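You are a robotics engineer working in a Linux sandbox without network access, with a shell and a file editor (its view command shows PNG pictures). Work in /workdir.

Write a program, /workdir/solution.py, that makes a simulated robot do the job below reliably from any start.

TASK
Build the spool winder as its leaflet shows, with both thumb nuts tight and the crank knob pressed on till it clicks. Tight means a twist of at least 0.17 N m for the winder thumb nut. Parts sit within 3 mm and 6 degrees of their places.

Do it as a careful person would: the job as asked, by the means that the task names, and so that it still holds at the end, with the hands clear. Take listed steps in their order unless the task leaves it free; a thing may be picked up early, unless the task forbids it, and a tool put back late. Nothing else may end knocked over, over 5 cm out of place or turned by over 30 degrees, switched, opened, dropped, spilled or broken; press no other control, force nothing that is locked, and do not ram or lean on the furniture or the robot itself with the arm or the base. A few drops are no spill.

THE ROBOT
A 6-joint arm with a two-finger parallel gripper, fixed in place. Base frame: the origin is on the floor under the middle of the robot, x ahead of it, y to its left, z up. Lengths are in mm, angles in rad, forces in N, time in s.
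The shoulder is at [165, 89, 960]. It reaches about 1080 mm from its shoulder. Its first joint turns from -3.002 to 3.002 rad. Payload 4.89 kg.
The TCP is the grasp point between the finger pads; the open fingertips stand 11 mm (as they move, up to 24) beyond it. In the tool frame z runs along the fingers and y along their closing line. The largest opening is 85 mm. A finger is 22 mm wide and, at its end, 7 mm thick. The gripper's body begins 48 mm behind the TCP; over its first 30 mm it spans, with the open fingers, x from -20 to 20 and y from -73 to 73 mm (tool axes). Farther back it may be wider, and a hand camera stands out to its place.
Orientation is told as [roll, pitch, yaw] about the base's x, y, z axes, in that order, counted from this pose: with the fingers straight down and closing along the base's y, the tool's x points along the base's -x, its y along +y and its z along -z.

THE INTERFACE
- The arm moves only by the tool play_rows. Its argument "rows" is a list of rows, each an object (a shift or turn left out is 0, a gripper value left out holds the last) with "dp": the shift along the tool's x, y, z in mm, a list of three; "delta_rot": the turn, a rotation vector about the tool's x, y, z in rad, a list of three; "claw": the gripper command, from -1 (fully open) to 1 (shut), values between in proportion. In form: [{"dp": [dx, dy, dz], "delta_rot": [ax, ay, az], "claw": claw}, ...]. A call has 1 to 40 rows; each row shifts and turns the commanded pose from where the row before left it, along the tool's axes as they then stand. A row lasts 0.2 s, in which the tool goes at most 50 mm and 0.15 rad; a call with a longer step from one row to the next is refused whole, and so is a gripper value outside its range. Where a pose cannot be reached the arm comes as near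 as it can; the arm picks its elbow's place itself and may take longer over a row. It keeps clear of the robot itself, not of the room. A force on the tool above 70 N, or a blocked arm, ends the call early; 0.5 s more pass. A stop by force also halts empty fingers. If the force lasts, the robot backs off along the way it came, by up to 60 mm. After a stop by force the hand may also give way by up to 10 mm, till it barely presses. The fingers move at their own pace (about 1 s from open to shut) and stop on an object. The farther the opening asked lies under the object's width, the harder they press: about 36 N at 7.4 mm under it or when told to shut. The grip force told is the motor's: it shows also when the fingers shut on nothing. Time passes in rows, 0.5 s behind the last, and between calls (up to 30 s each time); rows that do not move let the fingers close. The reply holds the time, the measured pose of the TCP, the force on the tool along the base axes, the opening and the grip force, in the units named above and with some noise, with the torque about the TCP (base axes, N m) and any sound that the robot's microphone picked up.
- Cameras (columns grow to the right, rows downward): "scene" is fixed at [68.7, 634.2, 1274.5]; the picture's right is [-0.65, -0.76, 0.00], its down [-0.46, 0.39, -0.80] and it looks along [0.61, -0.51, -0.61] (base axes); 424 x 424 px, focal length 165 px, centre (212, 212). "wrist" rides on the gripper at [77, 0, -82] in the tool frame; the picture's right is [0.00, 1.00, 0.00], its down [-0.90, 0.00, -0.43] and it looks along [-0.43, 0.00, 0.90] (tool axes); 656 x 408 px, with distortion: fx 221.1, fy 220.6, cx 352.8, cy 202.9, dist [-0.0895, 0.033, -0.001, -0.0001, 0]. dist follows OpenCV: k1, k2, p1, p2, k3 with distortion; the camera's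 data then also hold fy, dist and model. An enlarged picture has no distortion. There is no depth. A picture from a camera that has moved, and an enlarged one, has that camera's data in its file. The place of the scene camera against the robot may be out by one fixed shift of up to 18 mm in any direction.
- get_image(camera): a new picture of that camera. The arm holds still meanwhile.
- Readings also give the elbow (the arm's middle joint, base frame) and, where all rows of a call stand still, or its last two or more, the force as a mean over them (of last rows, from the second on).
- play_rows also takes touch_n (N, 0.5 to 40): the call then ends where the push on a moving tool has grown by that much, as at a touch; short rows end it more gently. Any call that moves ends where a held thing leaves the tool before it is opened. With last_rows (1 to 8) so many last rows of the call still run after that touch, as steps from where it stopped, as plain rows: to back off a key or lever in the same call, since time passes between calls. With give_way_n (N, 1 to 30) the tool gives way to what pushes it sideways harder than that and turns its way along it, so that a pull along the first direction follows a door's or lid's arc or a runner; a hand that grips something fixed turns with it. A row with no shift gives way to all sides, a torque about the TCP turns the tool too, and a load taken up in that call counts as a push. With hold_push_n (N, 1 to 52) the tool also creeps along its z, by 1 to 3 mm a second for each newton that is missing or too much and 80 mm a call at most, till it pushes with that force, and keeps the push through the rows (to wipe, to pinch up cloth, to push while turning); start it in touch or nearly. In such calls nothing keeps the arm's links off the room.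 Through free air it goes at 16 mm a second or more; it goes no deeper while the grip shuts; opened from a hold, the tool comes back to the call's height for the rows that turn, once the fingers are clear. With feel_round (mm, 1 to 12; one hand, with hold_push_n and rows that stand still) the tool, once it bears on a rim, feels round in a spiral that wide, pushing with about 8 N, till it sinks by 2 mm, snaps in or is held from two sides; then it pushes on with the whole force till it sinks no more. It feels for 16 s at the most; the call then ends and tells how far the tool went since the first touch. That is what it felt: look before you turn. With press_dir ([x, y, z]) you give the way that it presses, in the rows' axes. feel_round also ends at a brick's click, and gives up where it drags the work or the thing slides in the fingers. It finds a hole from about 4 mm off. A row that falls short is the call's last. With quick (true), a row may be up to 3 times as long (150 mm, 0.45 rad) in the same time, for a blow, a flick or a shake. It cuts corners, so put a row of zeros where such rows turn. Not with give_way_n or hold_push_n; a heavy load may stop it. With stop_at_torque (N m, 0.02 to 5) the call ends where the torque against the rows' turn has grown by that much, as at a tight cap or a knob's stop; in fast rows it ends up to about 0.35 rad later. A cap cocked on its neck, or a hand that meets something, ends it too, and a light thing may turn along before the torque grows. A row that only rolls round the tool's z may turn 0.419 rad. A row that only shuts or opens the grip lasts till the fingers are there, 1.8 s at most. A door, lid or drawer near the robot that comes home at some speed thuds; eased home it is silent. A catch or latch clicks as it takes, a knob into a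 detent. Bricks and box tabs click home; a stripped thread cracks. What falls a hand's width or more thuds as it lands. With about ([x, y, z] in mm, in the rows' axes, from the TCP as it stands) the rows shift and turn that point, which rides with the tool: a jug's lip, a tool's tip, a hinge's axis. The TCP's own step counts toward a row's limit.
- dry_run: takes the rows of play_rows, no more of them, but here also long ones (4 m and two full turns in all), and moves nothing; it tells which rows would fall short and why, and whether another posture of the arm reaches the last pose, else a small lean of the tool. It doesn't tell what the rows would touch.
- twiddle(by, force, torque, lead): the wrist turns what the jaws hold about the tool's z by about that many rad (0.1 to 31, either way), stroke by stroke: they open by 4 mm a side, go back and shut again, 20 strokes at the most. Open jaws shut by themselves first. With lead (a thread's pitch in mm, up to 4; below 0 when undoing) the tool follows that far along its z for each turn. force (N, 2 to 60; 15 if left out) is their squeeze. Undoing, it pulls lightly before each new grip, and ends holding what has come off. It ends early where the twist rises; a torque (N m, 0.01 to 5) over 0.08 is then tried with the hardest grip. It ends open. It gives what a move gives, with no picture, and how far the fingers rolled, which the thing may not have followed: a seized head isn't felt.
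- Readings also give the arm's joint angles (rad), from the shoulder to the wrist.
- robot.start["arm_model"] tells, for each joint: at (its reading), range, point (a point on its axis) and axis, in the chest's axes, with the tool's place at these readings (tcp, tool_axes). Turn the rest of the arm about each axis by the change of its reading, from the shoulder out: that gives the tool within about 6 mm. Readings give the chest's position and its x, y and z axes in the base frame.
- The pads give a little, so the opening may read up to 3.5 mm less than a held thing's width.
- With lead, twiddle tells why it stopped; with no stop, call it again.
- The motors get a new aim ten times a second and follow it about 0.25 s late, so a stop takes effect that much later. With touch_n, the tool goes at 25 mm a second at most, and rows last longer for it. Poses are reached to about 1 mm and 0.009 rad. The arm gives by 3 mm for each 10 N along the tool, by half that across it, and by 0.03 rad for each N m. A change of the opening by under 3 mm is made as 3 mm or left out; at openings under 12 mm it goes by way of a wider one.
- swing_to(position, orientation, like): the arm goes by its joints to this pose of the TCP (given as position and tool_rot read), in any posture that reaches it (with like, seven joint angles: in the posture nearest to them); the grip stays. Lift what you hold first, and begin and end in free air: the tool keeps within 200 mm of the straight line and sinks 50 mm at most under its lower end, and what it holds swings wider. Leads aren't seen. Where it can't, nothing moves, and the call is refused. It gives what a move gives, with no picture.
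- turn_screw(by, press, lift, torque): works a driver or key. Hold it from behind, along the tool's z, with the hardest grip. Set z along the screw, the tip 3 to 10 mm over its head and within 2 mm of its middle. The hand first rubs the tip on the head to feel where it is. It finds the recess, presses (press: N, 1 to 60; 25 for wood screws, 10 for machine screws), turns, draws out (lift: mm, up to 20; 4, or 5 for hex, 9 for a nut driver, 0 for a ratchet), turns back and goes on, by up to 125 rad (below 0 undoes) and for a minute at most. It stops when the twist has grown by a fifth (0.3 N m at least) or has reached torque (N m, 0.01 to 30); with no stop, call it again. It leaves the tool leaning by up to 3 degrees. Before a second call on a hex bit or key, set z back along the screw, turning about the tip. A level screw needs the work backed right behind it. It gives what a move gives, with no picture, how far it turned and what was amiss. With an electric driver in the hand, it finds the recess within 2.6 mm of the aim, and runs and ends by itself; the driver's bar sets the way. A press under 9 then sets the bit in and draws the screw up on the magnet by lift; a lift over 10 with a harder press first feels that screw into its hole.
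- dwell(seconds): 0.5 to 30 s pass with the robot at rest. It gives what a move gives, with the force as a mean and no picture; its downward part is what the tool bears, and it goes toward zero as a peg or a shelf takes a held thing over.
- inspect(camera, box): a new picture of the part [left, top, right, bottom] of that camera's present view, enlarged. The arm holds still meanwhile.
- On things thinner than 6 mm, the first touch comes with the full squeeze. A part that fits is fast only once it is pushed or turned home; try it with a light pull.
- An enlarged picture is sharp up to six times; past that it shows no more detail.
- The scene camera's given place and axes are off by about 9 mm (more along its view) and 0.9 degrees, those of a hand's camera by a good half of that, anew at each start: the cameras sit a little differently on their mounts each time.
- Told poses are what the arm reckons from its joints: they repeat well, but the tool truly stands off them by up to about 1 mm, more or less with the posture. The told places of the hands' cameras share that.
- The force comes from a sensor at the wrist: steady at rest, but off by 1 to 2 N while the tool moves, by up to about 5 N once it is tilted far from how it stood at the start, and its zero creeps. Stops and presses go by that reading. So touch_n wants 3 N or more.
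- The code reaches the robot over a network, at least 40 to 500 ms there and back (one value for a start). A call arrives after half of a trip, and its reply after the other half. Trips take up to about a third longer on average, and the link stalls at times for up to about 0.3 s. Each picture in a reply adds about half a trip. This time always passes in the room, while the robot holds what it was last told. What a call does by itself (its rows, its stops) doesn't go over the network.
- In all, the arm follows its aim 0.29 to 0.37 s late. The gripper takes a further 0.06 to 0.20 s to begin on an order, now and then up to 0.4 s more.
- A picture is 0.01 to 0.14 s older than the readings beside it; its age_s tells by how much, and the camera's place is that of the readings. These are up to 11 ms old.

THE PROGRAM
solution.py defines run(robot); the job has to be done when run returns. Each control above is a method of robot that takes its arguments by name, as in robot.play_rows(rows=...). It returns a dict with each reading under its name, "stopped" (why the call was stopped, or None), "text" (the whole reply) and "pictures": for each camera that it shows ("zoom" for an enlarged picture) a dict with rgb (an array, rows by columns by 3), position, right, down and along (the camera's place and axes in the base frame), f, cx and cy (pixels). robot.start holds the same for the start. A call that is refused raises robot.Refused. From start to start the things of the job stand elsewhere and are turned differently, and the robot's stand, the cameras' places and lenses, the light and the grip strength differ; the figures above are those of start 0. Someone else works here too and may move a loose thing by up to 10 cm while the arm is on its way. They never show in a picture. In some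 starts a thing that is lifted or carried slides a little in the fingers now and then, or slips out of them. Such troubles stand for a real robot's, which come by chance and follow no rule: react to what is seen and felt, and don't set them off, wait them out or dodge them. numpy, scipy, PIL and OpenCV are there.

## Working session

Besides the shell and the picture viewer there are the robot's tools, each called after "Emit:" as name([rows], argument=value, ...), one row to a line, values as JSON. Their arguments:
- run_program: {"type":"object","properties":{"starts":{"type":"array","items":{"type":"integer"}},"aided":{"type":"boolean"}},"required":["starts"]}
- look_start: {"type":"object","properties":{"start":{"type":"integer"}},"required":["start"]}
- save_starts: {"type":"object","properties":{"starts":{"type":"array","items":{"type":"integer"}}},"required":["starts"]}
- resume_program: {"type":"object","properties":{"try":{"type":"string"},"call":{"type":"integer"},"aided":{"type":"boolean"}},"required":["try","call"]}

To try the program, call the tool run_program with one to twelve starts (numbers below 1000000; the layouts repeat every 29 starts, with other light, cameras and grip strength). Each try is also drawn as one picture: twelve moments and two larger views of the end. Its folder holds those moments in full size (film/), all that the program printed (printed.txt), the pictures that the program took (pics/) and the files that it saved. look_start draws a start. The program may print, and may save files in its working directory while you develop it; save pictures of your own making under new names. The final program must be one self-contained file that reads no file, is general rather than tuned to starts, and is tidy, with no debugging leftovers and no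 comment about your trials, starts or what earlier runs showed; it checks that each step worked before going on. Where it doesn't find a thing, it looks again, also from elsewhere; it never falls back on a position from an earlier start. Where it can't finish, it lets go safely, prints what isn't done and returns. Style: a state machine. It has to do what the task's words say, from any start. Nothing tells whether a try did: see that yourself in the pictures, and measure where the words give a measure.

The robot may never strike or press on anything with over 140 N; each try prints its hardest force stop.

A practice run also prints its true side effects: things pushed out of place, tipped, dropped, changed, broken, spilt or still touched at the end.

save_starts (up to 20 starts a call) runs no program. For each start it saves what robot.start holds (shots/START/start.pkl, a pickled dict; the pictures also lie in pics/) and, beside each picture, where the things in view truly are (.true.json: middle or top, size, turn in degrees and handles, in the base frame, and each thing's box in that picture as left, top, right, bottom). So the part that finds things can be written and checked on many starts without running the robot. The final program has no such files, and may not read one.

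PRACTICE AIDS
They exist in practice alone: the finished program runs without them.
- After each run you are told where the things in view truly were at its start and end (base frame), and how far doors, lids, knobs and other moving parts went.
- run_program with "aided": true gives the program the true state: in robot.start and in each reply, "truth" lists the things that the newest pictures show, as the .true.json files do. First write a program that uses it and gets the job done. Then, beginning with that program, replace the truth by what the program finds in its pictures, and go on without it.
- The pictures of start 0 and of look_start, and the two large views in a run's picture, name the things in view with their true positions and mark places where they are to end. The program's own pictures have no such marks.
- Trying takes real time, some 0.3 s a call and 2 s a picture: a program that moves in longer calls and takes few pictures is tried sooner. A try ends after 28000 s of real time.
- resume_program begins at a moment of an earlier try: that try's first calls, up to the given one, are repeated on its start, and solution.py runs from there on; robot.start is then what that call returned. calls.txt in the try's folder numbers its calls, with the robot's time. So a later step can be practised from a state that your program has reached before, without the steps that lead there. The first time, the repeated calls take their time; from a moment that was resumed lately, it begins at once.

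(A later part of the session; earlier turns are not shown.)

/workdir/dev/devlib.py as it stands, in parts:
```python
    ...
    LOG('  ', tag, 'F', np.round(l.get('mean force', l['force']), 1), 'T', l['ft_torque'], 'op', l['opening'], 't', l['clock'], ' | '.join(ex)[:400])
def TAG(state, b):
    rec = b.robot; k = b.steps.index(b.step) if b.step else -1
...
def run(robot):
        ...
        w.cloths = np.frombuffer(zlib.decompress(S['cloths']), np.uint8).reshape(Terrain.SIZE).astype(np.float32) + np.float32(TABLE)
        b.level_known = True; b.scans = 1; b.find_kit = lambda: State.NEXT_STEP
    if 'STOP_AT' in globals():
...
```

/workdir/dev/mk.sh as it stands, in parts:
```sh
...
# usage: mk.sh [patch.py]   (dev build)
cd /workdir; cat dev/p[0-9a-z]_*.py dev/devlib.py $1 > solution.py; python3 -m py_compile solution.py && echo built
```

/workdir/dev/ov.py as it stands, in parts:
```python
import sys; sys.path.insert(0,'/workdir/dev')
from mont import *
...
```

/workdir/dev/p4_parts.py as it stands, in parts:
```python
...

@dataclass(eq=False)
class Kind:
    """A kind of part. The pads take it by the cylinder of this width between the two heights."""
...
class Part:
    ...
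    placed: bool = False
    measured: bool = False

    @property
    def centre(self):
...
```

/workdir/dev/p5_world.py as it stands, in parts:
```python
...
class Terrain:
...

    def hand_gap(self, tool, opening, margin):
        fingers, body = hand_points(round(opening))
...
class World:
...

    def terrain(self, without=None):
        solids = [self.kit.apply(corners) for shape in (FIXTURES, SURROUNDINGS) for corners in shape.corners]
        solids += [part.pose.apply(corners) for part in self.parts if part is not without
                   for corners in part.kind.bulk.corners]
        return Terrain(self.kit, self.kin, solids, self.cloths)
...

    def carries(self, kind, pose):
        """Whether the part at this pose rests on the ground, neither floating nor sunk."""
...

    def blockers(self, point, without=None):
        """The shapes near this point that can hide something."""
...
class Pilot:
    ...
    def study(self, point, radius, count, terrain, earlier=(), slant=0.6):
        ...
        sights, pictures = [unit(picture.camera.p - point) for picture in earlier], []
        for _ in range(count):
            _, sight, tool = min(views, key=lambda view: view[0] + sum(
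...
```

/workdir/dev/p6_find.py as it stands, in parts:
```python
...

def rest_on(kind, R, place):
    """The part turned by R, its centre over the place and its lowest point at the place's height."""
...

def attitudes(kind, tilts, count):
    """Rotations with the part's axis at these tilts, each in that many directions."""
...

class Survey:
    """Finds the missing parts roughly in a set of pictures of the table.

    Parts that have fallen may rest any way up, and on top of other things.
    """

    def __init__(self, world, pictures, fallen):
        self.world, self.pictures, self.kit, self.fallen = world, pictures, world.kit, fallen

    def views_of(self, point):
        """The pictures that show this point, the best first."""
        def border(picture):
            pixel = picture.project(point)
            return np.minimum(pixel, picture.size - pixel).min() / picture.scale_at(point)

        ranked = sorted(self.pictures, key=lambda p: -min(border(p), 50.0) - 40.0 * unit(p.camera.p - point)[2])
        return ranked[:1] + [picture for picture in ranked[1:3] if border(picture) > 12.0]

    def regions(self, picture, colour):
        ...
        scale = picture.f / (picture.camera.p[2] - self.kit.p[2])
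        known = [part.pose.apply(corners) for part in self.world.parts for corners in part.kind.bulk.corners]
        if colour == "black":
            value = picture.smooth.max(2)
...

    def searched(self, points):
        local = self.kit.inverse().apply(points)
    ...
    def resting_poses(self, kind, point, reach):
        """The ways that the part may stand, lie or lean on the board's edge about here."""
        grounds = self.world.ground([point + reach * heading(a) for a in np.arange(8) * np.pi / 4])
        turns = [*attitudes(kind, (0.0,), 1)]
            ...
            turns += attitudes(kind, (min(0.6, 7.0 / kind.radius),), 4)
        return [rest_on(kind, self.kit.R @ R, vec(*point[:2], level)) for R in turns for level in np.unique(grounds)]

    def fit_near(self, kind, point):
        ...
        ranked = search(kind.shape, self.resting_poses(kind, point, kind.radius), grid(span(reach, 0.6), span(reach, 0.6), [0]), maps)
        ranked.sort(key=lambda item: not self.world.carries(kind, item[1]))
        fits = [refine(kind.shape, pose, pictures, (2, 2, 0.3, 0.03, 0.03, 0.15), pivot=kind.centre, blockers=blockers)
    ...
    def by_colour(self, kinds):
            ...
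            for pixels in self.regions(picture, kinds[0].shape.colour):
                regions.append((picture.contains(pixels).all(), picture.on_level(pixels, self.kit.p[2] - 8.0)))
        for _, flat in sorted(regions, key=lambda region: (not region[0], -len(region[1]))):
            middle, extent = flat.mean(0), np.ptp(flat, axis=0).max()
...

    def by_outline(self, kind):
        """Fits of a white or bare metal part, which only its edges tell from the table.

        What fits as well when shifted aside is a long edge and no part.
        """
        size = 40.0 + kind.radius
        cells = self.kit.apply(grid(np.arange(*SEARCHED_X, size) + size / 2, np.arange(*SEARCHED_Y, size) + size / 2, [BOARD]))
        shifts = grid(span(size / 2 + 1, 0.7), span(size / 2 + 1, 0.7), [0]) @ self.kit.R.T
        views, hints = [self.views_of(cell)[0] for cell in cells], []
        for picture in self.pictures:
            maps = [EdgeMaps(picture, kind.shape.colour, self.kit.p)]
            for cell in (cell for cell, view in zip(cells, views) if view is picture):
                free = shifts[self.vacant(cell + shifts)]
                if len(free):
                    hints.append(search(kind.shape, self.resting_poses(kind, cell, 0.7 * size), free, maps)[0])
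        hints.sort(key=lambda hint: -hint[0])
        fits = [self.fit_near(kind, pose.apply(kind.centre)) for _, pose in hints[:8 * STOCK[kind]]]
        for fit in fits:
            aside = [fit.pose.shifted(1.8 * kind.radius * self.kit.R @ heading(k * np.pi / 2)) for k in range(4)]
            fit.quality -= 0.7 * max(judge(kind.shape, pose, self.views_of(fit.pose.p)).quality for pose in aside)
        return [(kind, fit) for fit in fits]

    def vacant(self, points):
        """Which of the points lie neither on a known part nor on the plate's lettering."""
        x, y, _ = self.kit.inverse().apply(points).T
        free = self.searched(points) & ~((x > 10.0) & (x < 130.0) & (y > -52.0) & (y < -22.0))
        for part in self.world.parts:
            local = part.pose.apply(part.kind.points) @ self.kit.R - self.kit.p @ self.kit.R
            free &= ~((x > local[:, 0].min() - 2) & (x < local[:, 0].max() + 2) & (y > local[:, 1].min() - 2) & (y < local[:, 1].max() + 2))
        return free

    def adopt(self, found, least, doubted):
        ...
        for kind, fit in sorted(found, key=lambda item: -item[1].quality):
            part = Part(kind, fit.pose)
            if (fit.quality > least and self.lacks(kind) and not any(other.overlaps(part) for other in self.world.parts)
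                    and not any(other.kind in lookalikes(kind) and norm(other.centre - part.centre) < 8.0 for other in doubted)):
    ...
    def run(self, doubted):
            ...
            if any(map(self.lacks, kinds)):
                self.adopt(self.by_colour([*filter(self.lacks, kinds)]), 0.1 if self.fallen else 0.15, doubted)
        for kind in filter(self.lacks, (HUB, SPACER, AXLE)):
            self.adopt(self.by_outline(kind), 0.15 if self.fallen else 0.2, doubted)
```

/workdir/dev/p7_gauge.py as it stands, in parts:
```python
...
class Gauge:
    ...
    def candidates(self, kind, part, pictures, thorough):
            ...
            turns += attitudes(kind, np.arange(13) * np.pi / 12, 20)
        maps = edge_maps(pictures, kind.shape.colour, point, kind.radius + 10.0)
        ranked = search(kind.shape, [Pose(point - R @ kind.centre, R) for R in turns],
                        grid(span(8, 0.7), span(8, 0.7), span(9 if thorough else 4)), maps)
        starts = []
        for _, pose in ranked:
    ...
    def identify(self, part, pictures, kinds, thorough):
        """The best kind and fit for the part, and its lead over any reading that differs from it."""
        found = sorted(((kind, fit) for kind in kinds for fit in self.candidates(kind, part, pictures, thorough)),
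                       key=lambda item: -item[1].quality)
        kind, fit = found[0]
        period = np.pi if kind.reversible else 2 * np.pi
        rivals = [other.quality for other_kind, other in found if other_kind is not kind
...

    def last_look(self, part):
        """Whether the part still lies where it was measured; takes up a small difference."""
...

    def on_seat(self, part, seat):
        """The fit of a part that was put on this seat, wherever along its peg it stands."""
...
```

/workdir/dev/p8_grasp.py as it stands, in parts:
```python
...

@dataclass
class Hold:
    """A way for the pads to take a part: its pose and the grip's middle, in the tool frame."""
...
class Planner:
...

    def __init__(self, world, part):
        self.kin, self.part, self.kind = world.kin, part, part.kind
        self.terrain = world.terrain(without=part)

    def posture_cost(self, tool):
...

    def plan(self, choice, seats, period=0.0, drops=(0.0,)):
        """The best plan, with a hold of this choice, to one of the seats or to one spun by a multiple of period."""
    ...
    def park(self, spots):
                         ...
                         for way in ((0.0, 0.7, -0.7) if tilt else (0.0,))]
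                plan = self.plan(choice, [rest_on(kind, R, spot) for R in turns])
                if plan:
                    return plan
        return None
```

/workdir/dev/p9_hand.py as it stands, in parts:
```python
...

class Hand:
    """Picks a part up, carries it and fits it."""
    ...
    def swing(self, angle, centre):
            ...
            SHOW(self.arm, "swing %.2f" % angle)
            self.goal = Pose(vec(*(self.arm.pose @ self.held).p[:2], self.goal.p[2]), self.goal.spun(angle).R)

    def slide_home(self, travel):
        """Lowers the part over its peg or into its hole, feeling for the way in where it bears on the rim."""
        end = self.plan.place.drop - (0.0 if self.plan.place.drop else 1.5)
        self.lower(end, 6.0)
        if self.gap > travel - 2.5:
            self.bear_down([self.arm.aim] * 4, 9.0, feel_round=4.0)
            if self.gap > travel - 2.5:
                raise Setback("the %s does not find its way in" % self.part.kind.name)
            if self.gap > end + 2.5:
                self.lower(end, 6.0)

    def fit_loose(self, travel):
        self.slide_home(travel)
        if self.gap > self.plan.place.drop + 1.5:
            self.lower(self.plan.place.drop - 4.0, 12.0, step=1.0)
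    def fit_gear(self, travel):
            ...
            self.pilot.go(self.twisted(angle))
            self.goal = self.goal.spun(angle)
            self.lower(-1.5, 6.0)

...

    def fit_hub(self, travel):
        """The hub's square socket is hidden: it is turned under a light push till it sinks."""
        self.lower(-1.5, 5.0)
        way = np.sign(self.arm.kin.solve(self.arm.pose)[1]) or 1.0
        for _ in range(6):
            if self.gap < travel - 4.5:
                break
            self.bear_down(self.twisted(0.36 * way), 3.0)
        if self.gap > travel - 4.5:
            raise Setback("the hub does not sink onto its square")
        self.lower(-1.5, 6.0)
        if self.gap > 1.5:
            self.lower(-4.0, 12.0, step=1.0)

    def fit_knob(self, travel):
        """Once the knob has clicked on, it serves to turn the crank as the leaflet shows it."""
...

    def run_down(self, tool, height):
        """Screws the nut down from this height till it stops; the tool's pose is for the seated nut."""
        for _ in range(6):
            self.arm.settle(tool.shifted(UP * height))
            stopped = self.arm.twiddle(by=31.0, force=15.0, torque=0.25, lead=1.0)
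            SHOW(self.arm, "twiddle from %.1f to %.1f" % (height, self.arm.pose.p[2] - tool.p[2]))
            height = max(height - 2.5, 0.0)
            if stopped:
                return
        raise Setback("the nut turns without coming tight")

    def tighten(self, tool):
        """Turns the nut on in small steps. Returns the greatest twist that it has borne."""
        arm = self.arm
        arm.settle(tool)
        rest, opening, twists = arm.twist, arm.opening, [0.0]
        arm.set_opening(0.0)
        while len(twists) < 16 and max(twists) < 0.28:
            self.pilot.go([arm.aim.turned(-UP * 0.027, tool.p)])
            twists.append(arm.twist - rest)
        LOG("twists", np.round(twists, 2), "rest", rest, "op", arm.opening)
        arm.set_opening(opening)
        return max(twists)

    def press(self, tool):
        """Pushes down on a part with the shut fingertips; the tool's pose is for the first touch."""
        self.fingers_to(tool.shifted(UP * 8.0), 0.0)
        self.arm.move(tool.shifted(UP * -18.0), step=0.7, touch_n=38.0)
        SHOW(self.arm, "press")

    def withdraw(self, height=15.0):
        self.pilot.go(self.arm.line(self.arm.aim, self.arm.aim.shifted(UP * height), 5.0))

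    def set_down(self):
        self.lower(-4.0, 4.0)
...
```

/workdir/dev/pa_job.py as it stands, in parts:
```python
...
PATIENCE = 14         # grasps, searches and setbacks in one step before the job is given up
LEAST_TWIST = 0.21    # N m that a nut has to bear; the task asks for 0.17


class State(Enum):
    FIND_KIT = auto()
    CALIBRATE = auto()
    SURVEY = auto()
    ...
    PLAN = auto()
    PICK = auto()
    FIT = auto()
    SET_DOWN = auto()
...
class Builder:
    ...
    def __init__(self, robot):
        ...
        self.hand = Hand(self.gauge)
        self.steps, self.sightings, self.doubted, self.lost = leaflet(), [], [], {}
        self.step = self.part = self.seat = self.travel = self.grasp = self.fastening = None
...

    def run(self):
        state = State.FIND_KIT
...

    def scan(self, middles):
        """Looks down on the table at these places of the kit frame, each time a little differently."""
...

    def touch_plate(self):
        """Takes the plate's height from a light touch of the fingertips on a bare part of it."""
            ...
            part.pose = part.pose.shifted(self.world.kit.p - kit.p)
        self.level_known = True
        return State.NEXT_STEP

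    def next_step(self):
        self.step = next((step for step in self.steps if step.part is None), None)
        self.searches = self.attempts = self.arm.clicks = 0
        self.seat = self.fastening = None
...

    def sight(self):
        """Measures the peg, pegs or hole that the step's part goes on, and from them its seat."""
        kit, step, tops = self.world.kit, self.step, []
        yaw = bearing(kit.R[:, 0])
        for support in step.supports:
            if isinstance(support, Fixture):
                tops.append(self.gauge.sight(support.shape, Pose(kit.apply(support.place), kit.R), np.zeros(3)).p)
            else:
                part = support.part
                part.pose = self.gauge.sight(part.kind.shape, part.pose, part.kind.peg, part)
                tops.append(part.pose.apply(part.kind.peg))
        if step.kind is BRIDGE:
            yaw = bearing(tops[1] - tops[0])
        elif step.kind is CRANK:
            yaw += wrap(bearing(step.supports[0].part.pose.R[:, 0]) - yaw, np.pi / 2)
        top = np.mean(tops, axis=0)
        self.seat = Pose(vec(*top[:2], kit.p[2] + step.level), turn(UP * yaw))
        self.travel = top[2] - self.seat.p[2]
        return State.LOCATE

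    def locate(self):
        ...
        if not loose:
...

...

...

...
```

View /tmp/v.png

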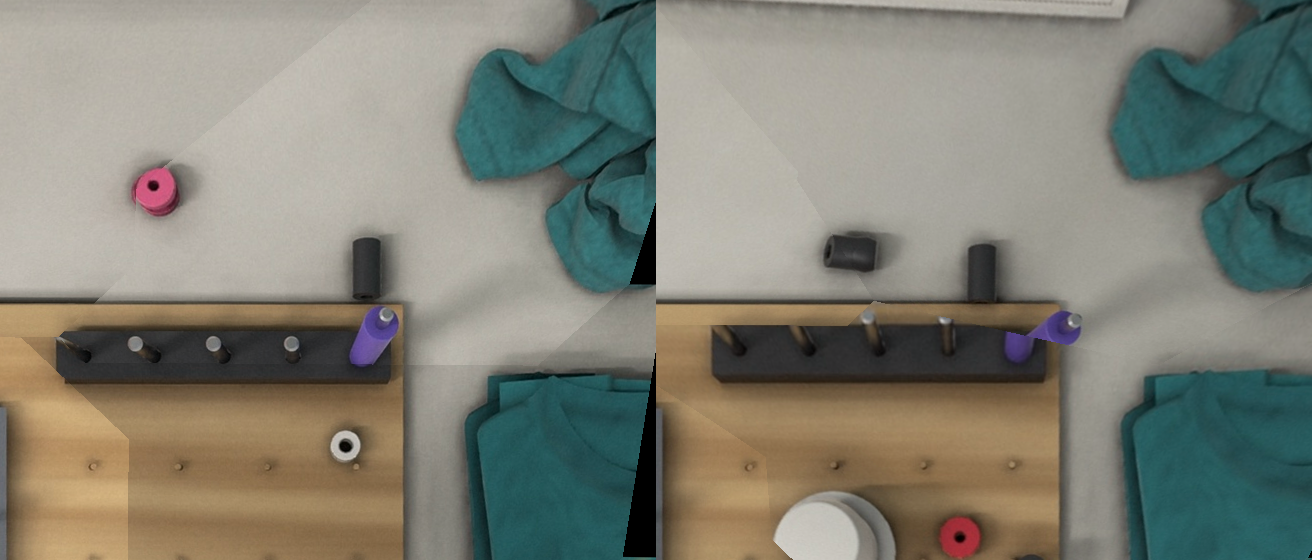

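```bash
cd /workdir; cat > /tmp/ed.py <<'E'
import sys; sys.path.insert(0,'/workdir/dev')
from sub import *
# ---- world
sub('p5_world.py','''    def terrain(self, without=None):''','''    def terrain(self, *without):''')
sub('p5_world.py','for part in self.parts if part is not without\n                   for corners','for part in self.parts if part not in without\n                   for corners')
between('p5_world.py','    def carries(self','    def blockers','''    def follow_board(self, shift):
        """Takes up a small shift of the board, which slides on the table with all that stands on it."""
        for part in self.parts:
            if self.ground([part.centre])[0] > self.kit.p[2] + BOARD - 1.0:
                part.pose = part.pose.shifted(shift)
        self.kit = self.kit.shifted(shift)

    def free_places(self, part, R, avoid):
        """Poses on the board where the part, turned by R, can rest with room round it, the handiest first."""
        terrain, rest = self.terrain(part), rest_on(part.kind, R, np.zeros(3))
        spots = self.kit.apply(grid(np.arange(-370, 380, 10), np.arange(-175, 120, 10), [BOARD]))
        outline = cv2.convexHull(rest.apply(part.kind.points)[:, :2].astype(np.float32))[:, 0]
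        outline = np.column_stack([outline, np.zeros(len(outline))])[::len(outline) // 24 + 1]
        rim = outline / np.linalg.norm(outline, axis=1, keepdims=True)
        points = spots[:, None] + np.vstack([outline + 18.0 * rim, outline * 0.7, outline * 0.3])
        flat = terrain.gaps(points.reshape(-1, 3), terrain.WIDE).reshape(len(spots), -1).min(1) > -1.0
        under = (spots[:, None] + outline + 15.0 * rim).reshape(-1, 3)
        inside = self.ground(under).reshape(len(spots), -1).min(1) > spots[:, 2] - 1.0
        chosen = []
        for spot in sorted(spots[flat & inside], key=lambda spot: norm(spot - self.kit.p) + 0.5 * norm(spot - part.centre)):
            if (len(chosen) < 3 and all(norm(spot - other) > 60.0 for other in chosen)
                    and all(norm(spot - other) > 100.0 + part.kind.radius for other in avoid)
                    and self.kin.solve(Pose(spot + UP * 40.0, tool_rotation(self.kin.azimuth(spot))))[0] > 40.0):
                chosen.append(spot)
        return [rest.shifted(spot) for spot in chosen]

''')
sub('p5_world.py','''    def hand_gap(self''','''    def levels(self, points):
        return np.asarray(points)[:, 2] - self.gaps(points, self.TIGHT)

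    def hit(self, eye, point):
        """Where the sight line through the point first comes near something."""
        line = point + unit(point - eye) * np.arange(-110.0, 30.0)[:, None]
        return line[np.argmax(np.r_[self.gaps(line[:-1], self.TIGHT) < 8.0, True])]

    def hand_gap(self''')
s=open('/workdir/dev/p6_find.py').read(); i=s.index('def rest_on'); j=s.index('def attitudes'); blk=s[i:j]
open('/workdir/dev/p6_find.py','w').write(s[:i]+s[j:])
sub('p4_parts.py','@dataclass(eq=False)\nclass Part:',blk+'@dataclass(eq=False)\nclass Part:')
# ---- survey
between('p6_find.py','class Survey:','    def views_of','''class Survey:
    """Finds the missing parts roughly in a set of pictures of the table.

    Parts of the fallen kinds may rest any way up, and on top of other things. Where earlier
    pictures from the same places are given, such parts are looked for in what has changed.
    """

    def __init__(self, world, pictures, fallen, earlier=()):
        self.world, self.pictures, self.kit, self.fallen = world, pictures, world.kit, fallen
        self.earlier, self.terrain = dict(zip(pictures, earlier)), world.terrain()

    def known_solids(self):
        return [part.pose.apply(corners) for part in self.world.parts for corners in part.kind.bulk.corners]

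    def levels(self, kind, points):
        return np.rint(self.terrain.levels(points)) if kind in self.fallen else self.world.ground(points)

''')
sub('p6_find.py','''        known = [part.pose.apply(corners) for part in self.world.parts for corners in part.kind.bulk.corners]
        if colour''','''        known = self.known_solids()
        if colour''')
sub('p6_find.py','''        known = [part.pose.apply(corners) for part in self.world.parts for corners in part.kind.bulk.corners]
        for picture''','''        known = self.known_solids()
        for picture''')
sub('p6_find.py','''    def searched(self''','''    def changes(self, picture):
        """The mask of the pixels near which the picture differs from the earlier one, known parts aside."""
        if picture not in self.earlier:
            return np.ones(picture.size[::-1], np.uint8)
        before, scale = self.earlier[picture], picture.f / (picture.camera.p[2] - self.kit.p[2])
        pixels = np.stack(np.meshgrid(*map(np.arange, picture.size)), -1)
        old = sample(before.smooth, before.project(picture.on_level(pixels, self.kit.p[2] + BOARD)))
        slack, least, near = (np.ones((int(size * scale) | 1,) * 2, np.uint8) for size in (5.0, 2.5, 26.0))
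        change = np.maximum(picture.smooth - cv2.dilate(old, slack), cv2.erode(old, slack) - picture.smooth) / (old + 30.0)
        mask = (change.max(2) > 0.12) & ~picture.covered(self.known_solids(), 2.0)
        return cv2.dilate(cv2.morphologyEx(mask.astype(np.uint8), cv2.MORPH_OPEN, least), near)

    def searched(self''')
sub('p6_find.py','grounds = self.world.ground([point + reach * heading(a) for a in np.arange(8) * np.pi / 4])','''grounds = self.levels(kind, [point] + [point + reach * heading(a) for a in np.arange(8) * np.pi / 4])
        levels, counts = np.unique(grounds, return_counts=True)''')
sub('p6_find.py','for R in turns for level in np.unique(grounds)]','''for R in turns
                for level in levels[np.argsort(-counts)[:3]]]

    def carried(self, kind, pose):
        """Whether the part at this pose rests on something, neither floating nor sunk."""
        points = pose.apply(kind.points)
        return -5.0 < (points[:, 2] - self.levels(kind, points)).min() < 3.0''')
sub('p6_find.py','not self.world.carries(kind, item[1])','not self.carried(kind, item[1])')
sub('p6_find.py','''                regions.append((picture.contains(pixels).all(), picture.on_level(pixels, self.kit.p[2] - 8.0)))
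''','''                flat = picture.on_level(pixels, self.kit.p[2] - 8.0)
                if kinds[0] in self.fallen:
                    flat = picture.on_level(pixels, self.terrain.hit(picture.camera.p, flat.mean(0))[2])
                regions.append((picture.contains(pixels).all(), flat))
''')
between('p6_find.py','    def by_outline','    def vacant','''    def by_outline(self, kind):
        """Fits of a part that only its edges tell from what lies under it."""
        size = 40.0 + min(kind.radius, 25.0)
        cells = self.kit.apply(grid(np.arange(*SEARCHED_X, size) + size / 2, np.arange(*SEARCHED_Y, size) + size / 2, [BOARD]))
        shifts = grid(span(size / 2 + 1, 0.7), span(size / 2 + 1, 0.7), [0]) @ self.kit.R.T
        views, hints = [self.views_of(cell)[0] for cell in cells], []
        for picture in self.pictures:
            maps, changes = [EdgeMaps(picture, kind.shape.colour, self.kit.p)], self.changes(picture)
            for cell in (cell for cell, view in zip(cells, views) if view is picture):
                changed = sample(changes, picture.project(cell + shifts + UP * 10.0)[None])[0] > 0
                free = shifts[self.vacant(cell + shifts) & changed]
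                if len(free):
                    hints.append(search(kind.shape, self.resting_poses(kind, cell, 0.7 * size), free, maps)[0])
        hints.sort(key=lambda hint: -hint[0])
        fits = [self.fit_near(kind, pose.apply(kind.centre)) for _, pose in hints[:16]]
        return [(kind, Fit(fit.pose, fit.quality - self.doubt(kind, fit.pose), fit.share)) for fit in fits]

    def doubt(self, kind, pose):
        """What fitted as well in the earlier pictures, or does so when shifted aside, is no part."""
        views = self.views_of(pose.apply(kind.centre))
        if self.earlier:
            return judge(kind.shape, pose, [self.earlier[view] for view in views]).quality
        ways = [self.kit.R @ heading(k * np.pi / 2) for k in range(4)] + [pose.axis, -pose.axis] * (pose.tilt > 1.0)
        return 0.7 * max(judge(kind.shape, pose.shifted(1.8 * kind.radius * way), views).quality for way in ways)

''')
sub('p6_find.py','''        for part in self.world.parts:
            local = part.pose.apply(part.kind.points) @''','''        for part in () if self.earlier else self.world.parts:
            local = part.pose.apply(part.kind.points) @''')
sub('p6_find.py','''        free = self.searched(points) & ~((x > 10.0) & (x < 130.0) & (y > -52.0) & (y < -22.0))
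        for part in () if self.earlier else self.world.parts:''','''        free = self.searched(points)
        if self.earlier:
            return free
        free &= ~((x > 10.0) & (x < 130.0) & (y > -52.0) & (y < -22.0))
        for part in self.world.parts:''')
sub('p6_find.py','''        for kind in filter(self.lacks, (HUB, SPACER, AXLE)):
''','''        for kind in filter(self.lacks, (HUB, SPACER, AXLE) + (PILLAR, KNOB) * bool(self.earlier)):
''')
sub('p6_find.py','0.1 if self.fallen else 0.15, doubted)','0.15, doubted)')
sub('p6_find.py','0.15 if self.fallen else 0.2, doubted)','0.2, doubted)')
sub('p6_find.py','part = Part(kind, fit.pose)\n','part = Part(kind, fit.pose, fallen=kind in self.fallen)\n')
sub('p4_parts.py','    measured: bool = False\n','    measured: bool = False\n    fallen: bool = False\n')
# ---- gauge
sub('p7_gauge.py','''        maps = edge_maps(pictures, kind.shape.colour, point, kind.radius + 10.0)
        ranked = search(kind.shape, [Pose(point - R @ kind.centre, R) for R in turns],
                        grid(span(8, 0.7), span(8, 0.7), span(9 if thorough else 4)), maps)
''','''        reach, rise = (14.0, 21.0) if thorough and part.fallen else (8.0, 9.0 if thorough else 4.0)
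        maps = edge_maps(pictures, kind.shape.colour, point, kind.radius + 2.0 + rise)
        ranked = search(kind.shape, [Pose(point - R @ kind.centre, R) for R in turns],
                        grid(span(reach, 0.7), span(reach, 0.7), span(rise, 1.0 + part.fallen / 2)), maps)
''')
sub('p7_gauge.py','kind.radius + 2.0 + rise)','kind.radius + max(10.0, rise))')
sub('p7_gauge.py','''        found = sorted(((kind, fit) for kind in kinds for fit in self.candidates(kind, part, pictures, thorough)),
                       key=lambda item: -item[1].quality)
        kind, fit = found[0]
''','''        terrain = self.world.terrain(part)
        found = [(kind, fit) for kind in kinds for fit in self.candidates(kind, part, pictures, thorough)]
        for kind, fit in found:
            if terrain.gaps(fit.pose.apply(kind.points), terrain.TIGHT).min() > 4.0:
                fit.quality *= 0.75
        kind, fit = max(found, key=lambda item: item[1].quality)
''')
between('p7_gauge.py','    def locate(self','    def last_look','''    def locate(self, part):
        """Measures a loose part, and tells it from its lookalike. Returns whether it is there."""
        terrain, pictures = self.world.terrain(), []
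        radius = min(part.kind.radius + (22.0 if part.fallen else 10.0), 170.0)
        least = 0.42 if part.kind.shape.colour in (None, "white") else 0.27
        for count, thorough in ((2, False), (0, True), (1, False), (0, True), (1, False), (0, True)):
            if count:
                pictures += self.pilot.study(part.centre, radius, count, terrain, pictures)
            kind, fit, lead = self.identify(part, pictures, lookalikes(part.kind), thorough)
            LOG("locate", kind.name, len(pictures), thorough, "q %.2f lead %.2f tilt %.0f" % (fit.quality, lead, np.degrees(fit.pose.tilt)))
            if fit.quality > max(least + 0.08, 0.0 if thorough else 0.44) and lead > (0.15 if thorough else 0.12) * fit.quality:
                break
            if thorough and fit.quality < (least if len(pictures) == 4 else 0.7 * least):
                return False
        part.kind, part.pose = kind, tidied(kind, fit.pose, self.world.kit)
        part.measured, part.fallen = True, False
        return True

''')
between('p7_gauge.py','    def sight(self','    def on_seat','''    def sight(self, shape, pose, top, part=None):
        """The pose of a peg or hole; top is the point of its shape on the axis, at a known height."""
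        middle, terrain, pictures = pose.apply(top), self.world.terrain(), []
        blockers = self.world.blockers(middle, part)
        spins = np.arange(0.0, part.kind.spin, 0.07) if part and part.kind.spin else [0.0]
        radius = 26.0 + (0.6 * part.kind.peg_offset if part else 0.0)
        for count in (2, 1, 1):
            pictures += self.pilot.study(middle - UP * 6.0, radius, count, terrain, pictures, slant=0.45)
            maps = edge_maps(pictures, shape.colour, middle, radius + 4.0)
            ranked = search(shape, [pose.spun(spin) for spin in spins], grid(span(8, 0.5), span(8, 0.5), [0]), maps, blockers)
            fit = best_of(refine(shape, guess, pictures, (2, 2, 0.3, 0.015, 0.015, 0.1), pivot=top, blockers=blockers)
                          for guess in [pose] + [guess for _, guess in ranked[:3]])
            LOG("sight q %.2f" % fit.quality, (fit.pose.apply(top) - middle).round(2), "spin %.0f" % np.degrees(rotvec_of(fit.pose.R @ pose.R.T)[2]))
            if fit.quality > 0.35:
                return fit.pose
        raise Setback("the peg or hole for the part is not seen where it should be")

''')
# ---- planner
sub('p8_grasp.py','''    def __init__(self, world, part):
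        self.kin, self.part, self.kind = world.kin, part, part.kind
        self.terrain = world.terrain(without=part)
''','''    def __init__(self, world, part, *without):
        self.world, self.kin, self.part, self.kind = world, world.kin, part, part.kind
        self.terrain = world.terrain(part, *without)
        self.ends = [part.pose]
        if self.kind.reversible and part.pose.tilt > 1.0:
            self.ends.append(flipped(self.kind, part.pose))
        self.known_picks, self.at_pick = {}, {}
''')
between('p8_grasp.py','    def plan(self',None,'''    def picks(self, hold):
        """The stances from which the part can be taken with this hold, each with its spin's number."""
        if hold not in self.known_picks:
            self.known_picks[hold] = [(k, pick) for k, pick in self.stances(self.ends, hold, self.at_pick)
                                      if self.clears_part(pick.tool, hold.held.spun(-SPINS[k]), hold.width)]
        return self.known_picks[hold]

    def plan(self, choice, seat, period=0.0, drops=(0.0,)):
        """The best plan, with a hold of this choice, to the seat or to one spun by a multiple of period."""
        stride, best, at_place = max(1, round(period / SPINS[1])), None, {}
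        for hold in choice:
            if best and hold.cost >= best.cost:
                break
            if hold.slant in at_place and all(cost is None for _, _, cost in at_place[hold.slant]):
                continue
            picks = self.picks(hold)
            if not picks or best and hold.cost + picks[0][1].cost >= best.cost:
                continue
            for j, place in self.stances([seat], hold, at_place, drops):
                for k, pick in picks:
                    cost = hold.cost + pick.cost + place.cost
                    if (j - k) % stride == 0 and (best is None or cost < best.cost):
                        best = Plan(cost, pick, place, hold.held.spun(-SPINS[k]), hold)
        return best

    def ways_to_park(self):
        """The choices of holds that can take the part, each with the tilt at which to set it down."""
        kind = self.kind
        ways = [(holds(kind), tilt) for tilt, rests in ((0.0, kind.stands), (np.pi / 2, kind.lies)) if rests]
        if kind.lies and kind.height < 60.0 and self.part.pose.tilt > 1.0:
            ways.append((end_holds(kind), np.pi / 2))
        return [(choice, tilt) for choice, tilt in ways if any(map(self.picks, choice))]

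    def park(self, avoid=()):
        """A plan that stands the part up on a free place of the board or, failing that, lays it down there."""
        away = bearing(self.world.kit.R[:, 1])
        for choice, tilt in self.ways_to_park():
            for way in (0.0, 0.8, -0.8, 1.57, -1.57) if tilt else (0.0,):
                R = turn(UP * (away + way)) @ turn([0.0, -tilt, 0.0]) if tilt else self.world.kit.R
                for place in self.world.free_places(self.part, R, avoid):
                    plan = self.plan(choice, place, self.kind.spin if self.kind is BRIDGE else 0.0)
                    if plan:
                        return plan
        return None
''')
sub('p8_grasp.py','@dataclass\nclass Hold:','@dataclass(eq=False)\nclass Hold:')
# ---- hand
between('p9_hand.py','    def slide_home','    def fit_loose','''    def slide_home(self, travel):
        """Lowers the part over its peg or into its hole, feeling for the way in where it bears on the rim."""
        end = self.plan.place.drop or -1.5
        self.lower(end, 6.0)
        if self.gap > travel - 3.0:
            self.lower(end, 12.0, step=1.0)
        if self.gap > travel - 3.0:
            self.bear_down([self.arm.aim] * 4, 9.0, feel_round=4.0)
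            if self.gap > travel - 3.0:
                raise Setback("the %s does not find its way in" % self.part.kind.name)
            if self.gap > end + 2.5:
                self.lower(end, 6.0)

''')
between('p9_hand.py','    def fit_hub','    def fit_knob','''    def fit_hub(self, travel):
        """The hub's square socket is hidden: it is turned under a light push till it begins to sink."""
        self.lower(-1.5, 5.0)
        way, top = np.sign(self.arm.kin.solve(self.arm.pose)[1]) or 1.0, self.gap
        for stroke in range(14):
            if self.gap < top - 1.0 or self.gap < travel - 2.0:
                self.lower(-2.5, 12.0, step=1.0)
                if self.gap < travel - 8.0:
                    return
                top = self.gap
            self.bear_down(self.twisted(0.18 * way), 3.0)
        raise Setback("the hub does not sink onto its square")

'''.replace('for stroke in','for _ in'))
between('p9_hand.py','    def run_down','    def press(self','''    def run_down(self, tool, height):
        """Screws the nut down from this height till it stops; the tool's pose is for the seated nut."""
        for _ in range(6):
            self.arm.settle(tool.shifted(UP * height))
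            stopped = self.arm.twiddle(by=31.0, force=15.0, torque=0.25, lead=1.0)
            SHOW(self.arm, "twiddle from %.1f to %.1f" % (height, self.arm.pose.p[2] - tool.p[2]))
            height = max(height - 2.5, 0.0)
            if stopped:
                return
        raise Setback("the nut turns without coming tight")

    def borne_twist(self, tool):
        """Turns the nut on in small steps with the hardest grip. Returns the greatest twist that it bears."""
        arm = self.arm
        arm.settle(tool)
        rest, opening, twists = arm.twist, arm.opening, [0.0]
        arm.set_opening(0.0)
        while len(twists) < 9 and max(twists) < GOOD_TWIST:
            self.pilot.go([arm.aim.turned(-UP * 0.027, tool.p)])
            twists.append(arm.twist - rest)
        LOG("twists", np.round(twists, 2).tolist(), "rest", rest, "op", arm.opening)
        arm.set_opening(opening)
        return max(twists)

    def tighten(self, tool):
        twist = self.borne_twist(tool)
        for _ in range(2):
            if twist < GOOD_TWIST:
                self.arm.twiddle(by=2.5, force=30.0, torque=0.33, lead=1.0)
                SHOW(self.arm, "finish")
                twist = max(twist, self.borne_twist(tool))
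        return twist

''')
sub('p9_hand.py','class Hand:','''GOOD_TWIST, LEAST_TWIST = 0.26, 0.21    # N m that a nut should bear, and has to; the task asks for 0.17


class Hand:''')
sub('p9_hand.py','''            self.goal = Pose(vec(*(self.arm.pose @ self.held).p[:2], self.goal.p[2]), self.goal.spun(angle).R)
''','''            self.goal = self.goal.spun(angle)
''')
# ---- job
between('pa_job.py','LEAST_TWIST = 0.21','\n\nclass State','')
sub('pa_job.py','    PICK = auto()\n','    MAKE_ROOM = auto()\n    PICK = auto()\n')
between('pa_job.py','        self.steps, self.sightings','    def run(self)','''        self.steps, self.sightings, self.tiles, self.doubted, self.fallen = leaflet(), [], [], [], set()
        self.step = self.part = self.seat = self.travel = self.grasp = self.fastening = self.lost_at = None
        self.surveys = self.searches = self.attempts = self.parkings = 0
        self.parking = self.level_known = False

''')
between('pa_job.py','    def scan(self','    def touch_plate','''    def tile_picture(self, middle):
        return self.eye.frame(middle + grid((-175, 175), (-122, 122), [0]) @ self.world.kit.R.T)

    def survey(self):
        """Looks down on the whole table, tile by tile, each time from slightly different places."""
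        terrain, tiles = self.world.terrain(), []
        shift = 25.0 * heading(2.4 * self.surveys) * bool(self.surveys)
        self.surveys += 1
        for column, x in enumerate((-345, -115, 115, 345)):
            for y in (-140, 30, 200)[::1 if column % 2 else -1]:
                middle = self.world.kit.apply(vec(x, y, BOARD) + shift)
                self.pilot.look_from(middle, self.away, 0.1, 400.0, terrain)
                tiles.append((middle, self.tile_picture(middle)))
        survey = Survey(self.world, [picture for _, picture in tiles], self.fallen)
        survey.run(self.doubted)
        LOG("survey", len(self.world.parts))
        self.world.cloths, self.tiles = survey.cloths(), self.tiles or tiles
        return State.LOCATE if self.level_known else State.TOUCH_PLATE

''')
sub('pa_job.py','''        self.level_known = True
''','''        for _, picture in self.tiles:
            picture.camera = picture.told @ self.eye.mount_error
        self.level_known = True
''')
sub('pa_job.py','self.searches = self.attempts = self.arm.clicks = 0','self.searches = self.attempts = self.parkings = self.arm.clicks = 0')
between('pa_job.py','    def sight(self):','    def pick(self):','''    def sight(self):
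        """Measures the peg, pegs or hole that the step's part goes on, and from them its seat."""
        step, tops = self.step, []
        for support in step.supports:
            if isinstance(support, Fixture):
                expected = Pose(self.world.kit.apply(support.place), self.world.kit.R)
                tops.append(self.gauge.sight(support.shape, expected, np.zeros(3)).p)
                if norm((tops[-1] - expected.p)[:2]) > 1.2:
                    self.world.follow_board((tops[-1] - expected.p) * vec(1, 1, 0))
            else:
                part = support.part
                part.pose = self.gauge.sight(part.kind.shape, part.pose, UP * part.kind.height, part)
                tops.append(part.pose.apply(part.kind.peg))
        yaw = bearing(self.world.kit.R[:, 0])
        if step.kind is BRIDGE:
            yaw = bearing(tops[1] - tops[0])
        elif step.kind is CRANK:
            yaw += wrap(bearing(step.supports[0].part.pose.R[:, 0]) - yaw, np.pi / 2)
        top = np.mean(tops, axis=0)
        self.seat = Pose(vec(*top[:2], self.world.kit.p[2] + step.level), turn(UP * yaw))
        self.travel = top[2] - self.seat.p[2]
        return State.LOCATE

    def locate(self):
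        """Measures the nearest loose part of the step's kind."""
        kind = self.step.kind
        loose = [part for part in self.world.parts if not part.placed and part.kind in lookalikes(kind)
                 and (part.kind is kind or not part.measured)]
        if not loose:
            return State.SEARCH
        self.part = min(loose, key=lambda part: (part.kind is not kind, norm(part.centre - self.seat.p)))
        if not self.gauge.locate(self.part):
            return self.miss(self.part)
        if self.part.kind is not kind:
            return State.LOCATE
        self.searches = 0
        if self.on_peg(self.part.pose) and (kind in (NUT, KNOB) or self.seated(self.part.pose)):
            return self.fasten()
        return State.PLAN

    def miss(self, part):
        """Forgets a part that is not where it was taken to be."""
        print("No %s is seen where one was taken to be." % part.kind.name)
        if not self.searches:
            return self.lose(part, part.centre)
        self.doubted.append(part)
        self.world.parts.remove(part)
        return State.SEARCH

    def lose(self, part, point):
        self.world.parts.remove(part)
        self.fallen.update(lookalikes(part.kind))
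        self.lost_at, self.searches = point, 0
        return State.SEARCH

    def search(self):
        """Looks for what has changed since the first survey: where a part was lost, then all over the table."""
        self.searches += 1
        if self.lost_at is None or self.searches % 3 == 0:
            return State.SURVEY
        reach = 230.0 if self.searches % 3 == 1 else np.inf
        tiles = [(middle, before) for middle, before in self.tiles if norm((middle - self.lost_at)[:2]) < reach]
        terrain, pictures = self.world.terrain(), []
        for middle, before in tiles:
            self.pilot.travel(before.tool, terrain, opening=MAX_OPENING)
            pictures.append(self.tile_picture(middle))
        Survey(self.world, pictures, self.fallen, [before for _, before in tiles]).run(self.doubted)
        return State.LOCATE

    def plan_fitting(self, planner):
        kind = self.step.kind
        period = kind.spin if kind in (CRANK_GEAR, CRANK, BRIDGE) else 0.0
        drops = [drop for drop in (4.0, 9.0, 15.0) if drop < self.travel - 8.0 and kind in (SPACER, PILLAR, ROLLER)]
        return planner.plan(holds(kind), self.seat, period, [0.0] + drops)

    def plan(self):
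        """Plans to fit the part at once or, failing that, to set it down where it can be taken better."""
        planner = Planner(self.world, self.part)
        self.grasp = self.plan_fitting(planner)
        self.parking = self.grasp is None
        if self.parking and self.parkings % 3 < 2:
            self.grasp = planner.park()
        self.parkings += self.parking
        LOGPLAN(self)
        return State.PICK if self.grasp else State.MAKE_ROOM

    def make_room(self):
        """Plans to move the loose part that keeps the hand from the step's part or from its seat."""
        part, places = self.part, (self.part.centre, self.seat.p)
        stuck = not Planner(self.world, part).ways_to_park()

        def distance(other):
            return min(norm((other.centre - place)[:2]) for place in places[:2 - stuck]) - 2.0 * other.kind.radius

        def hinders(other):
            planner = Planner(self.world, part, other)
            return bool(planner.ways_to_park() if stuck else self.plan_fitting(planner))

        near = sorted((other for other in self.world.parts if other is not part and not other.placed
                       and distance(other) < 90.0), key=distance)[:5]
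        for other in sorted(near, key=lambda other: not hinders(other)):
            if not self.gauge.locate(other):
                return self.miss(other)
            self.part, self.grasp = other, Planner(self.world, other).park(places)
            if self.grasp:
                LOGPLAN(self)
                return State.PICK
        raise Setback("the hand has no room to take or fit the %s" % part.kind.name)

''')
sub('pa_job.py','''        self.seat = hand.goal
        hand.release()
''','''        hand.release()
        self.seat = Pose(vec(*self.part.pose.p[:2], self.seat.p[2]), hand.goal.R)
''')
sub('pa_job.py','''            if self.on_peg(last):
                self.part.pose = self.seat
                return State.LOCATE
            self.lose(self.part, last.p)
            return State.SEARCH
''','''            if not self.on_peg(last):
                return self.lose(self.part, last.p)
            self.part.pose, self.part.fallen = self.seat, True
            return State.LOCATE
''')
sub('devlib.py','b.level_known = True; b.scans = 1; b.find_kit = lambda: State.NEXT_STEP','b.level_known = True; b.find_kit = lambda: (b.survey() if "RESURVEY" in globals() else None, State.NEXT_STEP)[1]')
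sub('devlib.py','def TAG(','''def LOGPLAN(b):
    g = b.grasp
    LOG("plan", b.part.kind.name, *(("cost %.2f" % g.cost, "slant %.0f" % np.degrees(np.pi - g.held.tilt), "lean %.0f %.0f" % tuple(np.degrees(np.pi - s.tool.tilt) for s in (g.pick, g.place)), "ends" * (g.hold.slant is None), "open", g.pick.opening, g.place.opening, "drop", g.place.drop, "park" * b.parking) if g else ("NONE",)))
def TAG(''')
E
python3 /tmp/ed.py; dev/mk.sh
cat > /tmp/t.py <<'E'
exec(open('/workdir/dev/ov.py').read())
import zlib
for run,st in (('021_start3','11'),('021_start4','10')):
    D=load(run); kin=Kinematics(D['snaps'][0]['start']); w=world_at(D,st+':PLAN',kin=kin)
    w.cloths=np.frombuffer(zlib.decompress(D['snaps'][0]['cloths']),np.uint8).reshape(Terrain.SIZE).astype(np.float32)+TABLE
    post=[p for p in w.parts if p.kind is POST][0]; pil=[p for p in w.parts if p.kind is PILLAR and p.pose.tilt>1][0]
    t=time.time(); pl=Planner(w,post).park((pil.centre,))
    g=pl.place.tool@pl.held
    print(pl.cost,np.degrees(pl.hold.slant),w.kit.inverse().apply(g.apply(POST.centre)).round(),np.degrees([np.pi-s.tool.tilt for s in (pl.pick,pl.place)]),time.time()-t)
    post.pose=tidied(POST,g,w.kit); t=time.time()
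    pl=Planner(w,post).plan(holds(POST),Pose(w.kit.apply(POST_HOLE-UP*11),w.kit.R)); print(pl.cost,np.degrees(pl.hold.slant),time.time()-t); t=time.time()
    pl=Planner(w,pil).plan(holds(PILLAR),Pose(w.kit.apply(STUDS[1]),w.kit.R),0,(0,4,9,15)); print(pl and (pl.cost,np.degrees(pl.hold.slant)),time.time()-t)
    pl=Planner(w,pil).park(); print(pl and (pl.cost,np.degrees(pl.hold.slant)),time.time()-t)
E
OMP_NUM_THREADS=1 python3 /tmp/t.py
```

```text
built
2.1940408146581163 59.99999999999999 [ 190. -125.   -8.] [60. 30.] 17.074350595474243
2.151400768913751 -59.99999999999999 1.8574285507202148
(np.float64(1.8390702464245872), np.float64(-50.0)) 2.538516044616699
(np.float64(1.839071131988287), np.float64(-50.0)) 4.6134867668151855
2.201652832120195 59.99999999999999 [ 190. -125.   -8.] [60. 30.] 11.073521614074707
2.152635973142079 -59.99999999999999 1.887056589126587
(np.float64(1.8430200567587653), np.float64(-50.0)) 1.7551813125610352
(np.float64(1.8295929674928526), np.float64(-50.0)) 3.391364812850952
```

```bash
cd /workdir; ls; ls dev; wc -l dev/p*_*.py solution.py; cat dev/mk.sh; ls runs | tail -20
```

```text
__pycache__
dev
pics
runs
shots
solution.py
start0
tmp
devlib.py
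e3.py
lg.sh
mk.sh
mont.py
ov.py
p1_core.py
p2_vision.py
p3_kit.py
p4_parts.py
p5_world.py
p6_find.py
p7_gauge.py
p8_grasp.py
p9_hand.py
pa_job.py
resume.py
sub.py
t_kit.py
t_survey.py
v.py
   376 dev/p1_core.py
   374 dev/p2_vision.py
   132 dev/p3_kit.py
   106 dev/p4_parts.py
   206 dev/p5_world.py
   205 dev/p6_find.py
   163 dev/p7_gauge.py
   161 dev/p8_grasp.py
   230 dev/p9_hand.py
   394 dev/pa_job.py
  2424 solution.py
  4771 total
#!/bin/bash
# usage: mk.sh [patch.py]   (dev build)
cd /workdir; cat dev/p[0-9a-z]_*.py dev/devlib.py $1 > solution.py; python3 -m py_compile solution.py && echo built
013_start13
013_start15
013_start2
013_start3
013_start4
013_start6
013_start9
014_start0
015_start0
016_start0
017_start0
018_start0
019_start0
020_start0
021_start1
021_start2
021_start3
021_start4
021_start5
021_start6
```

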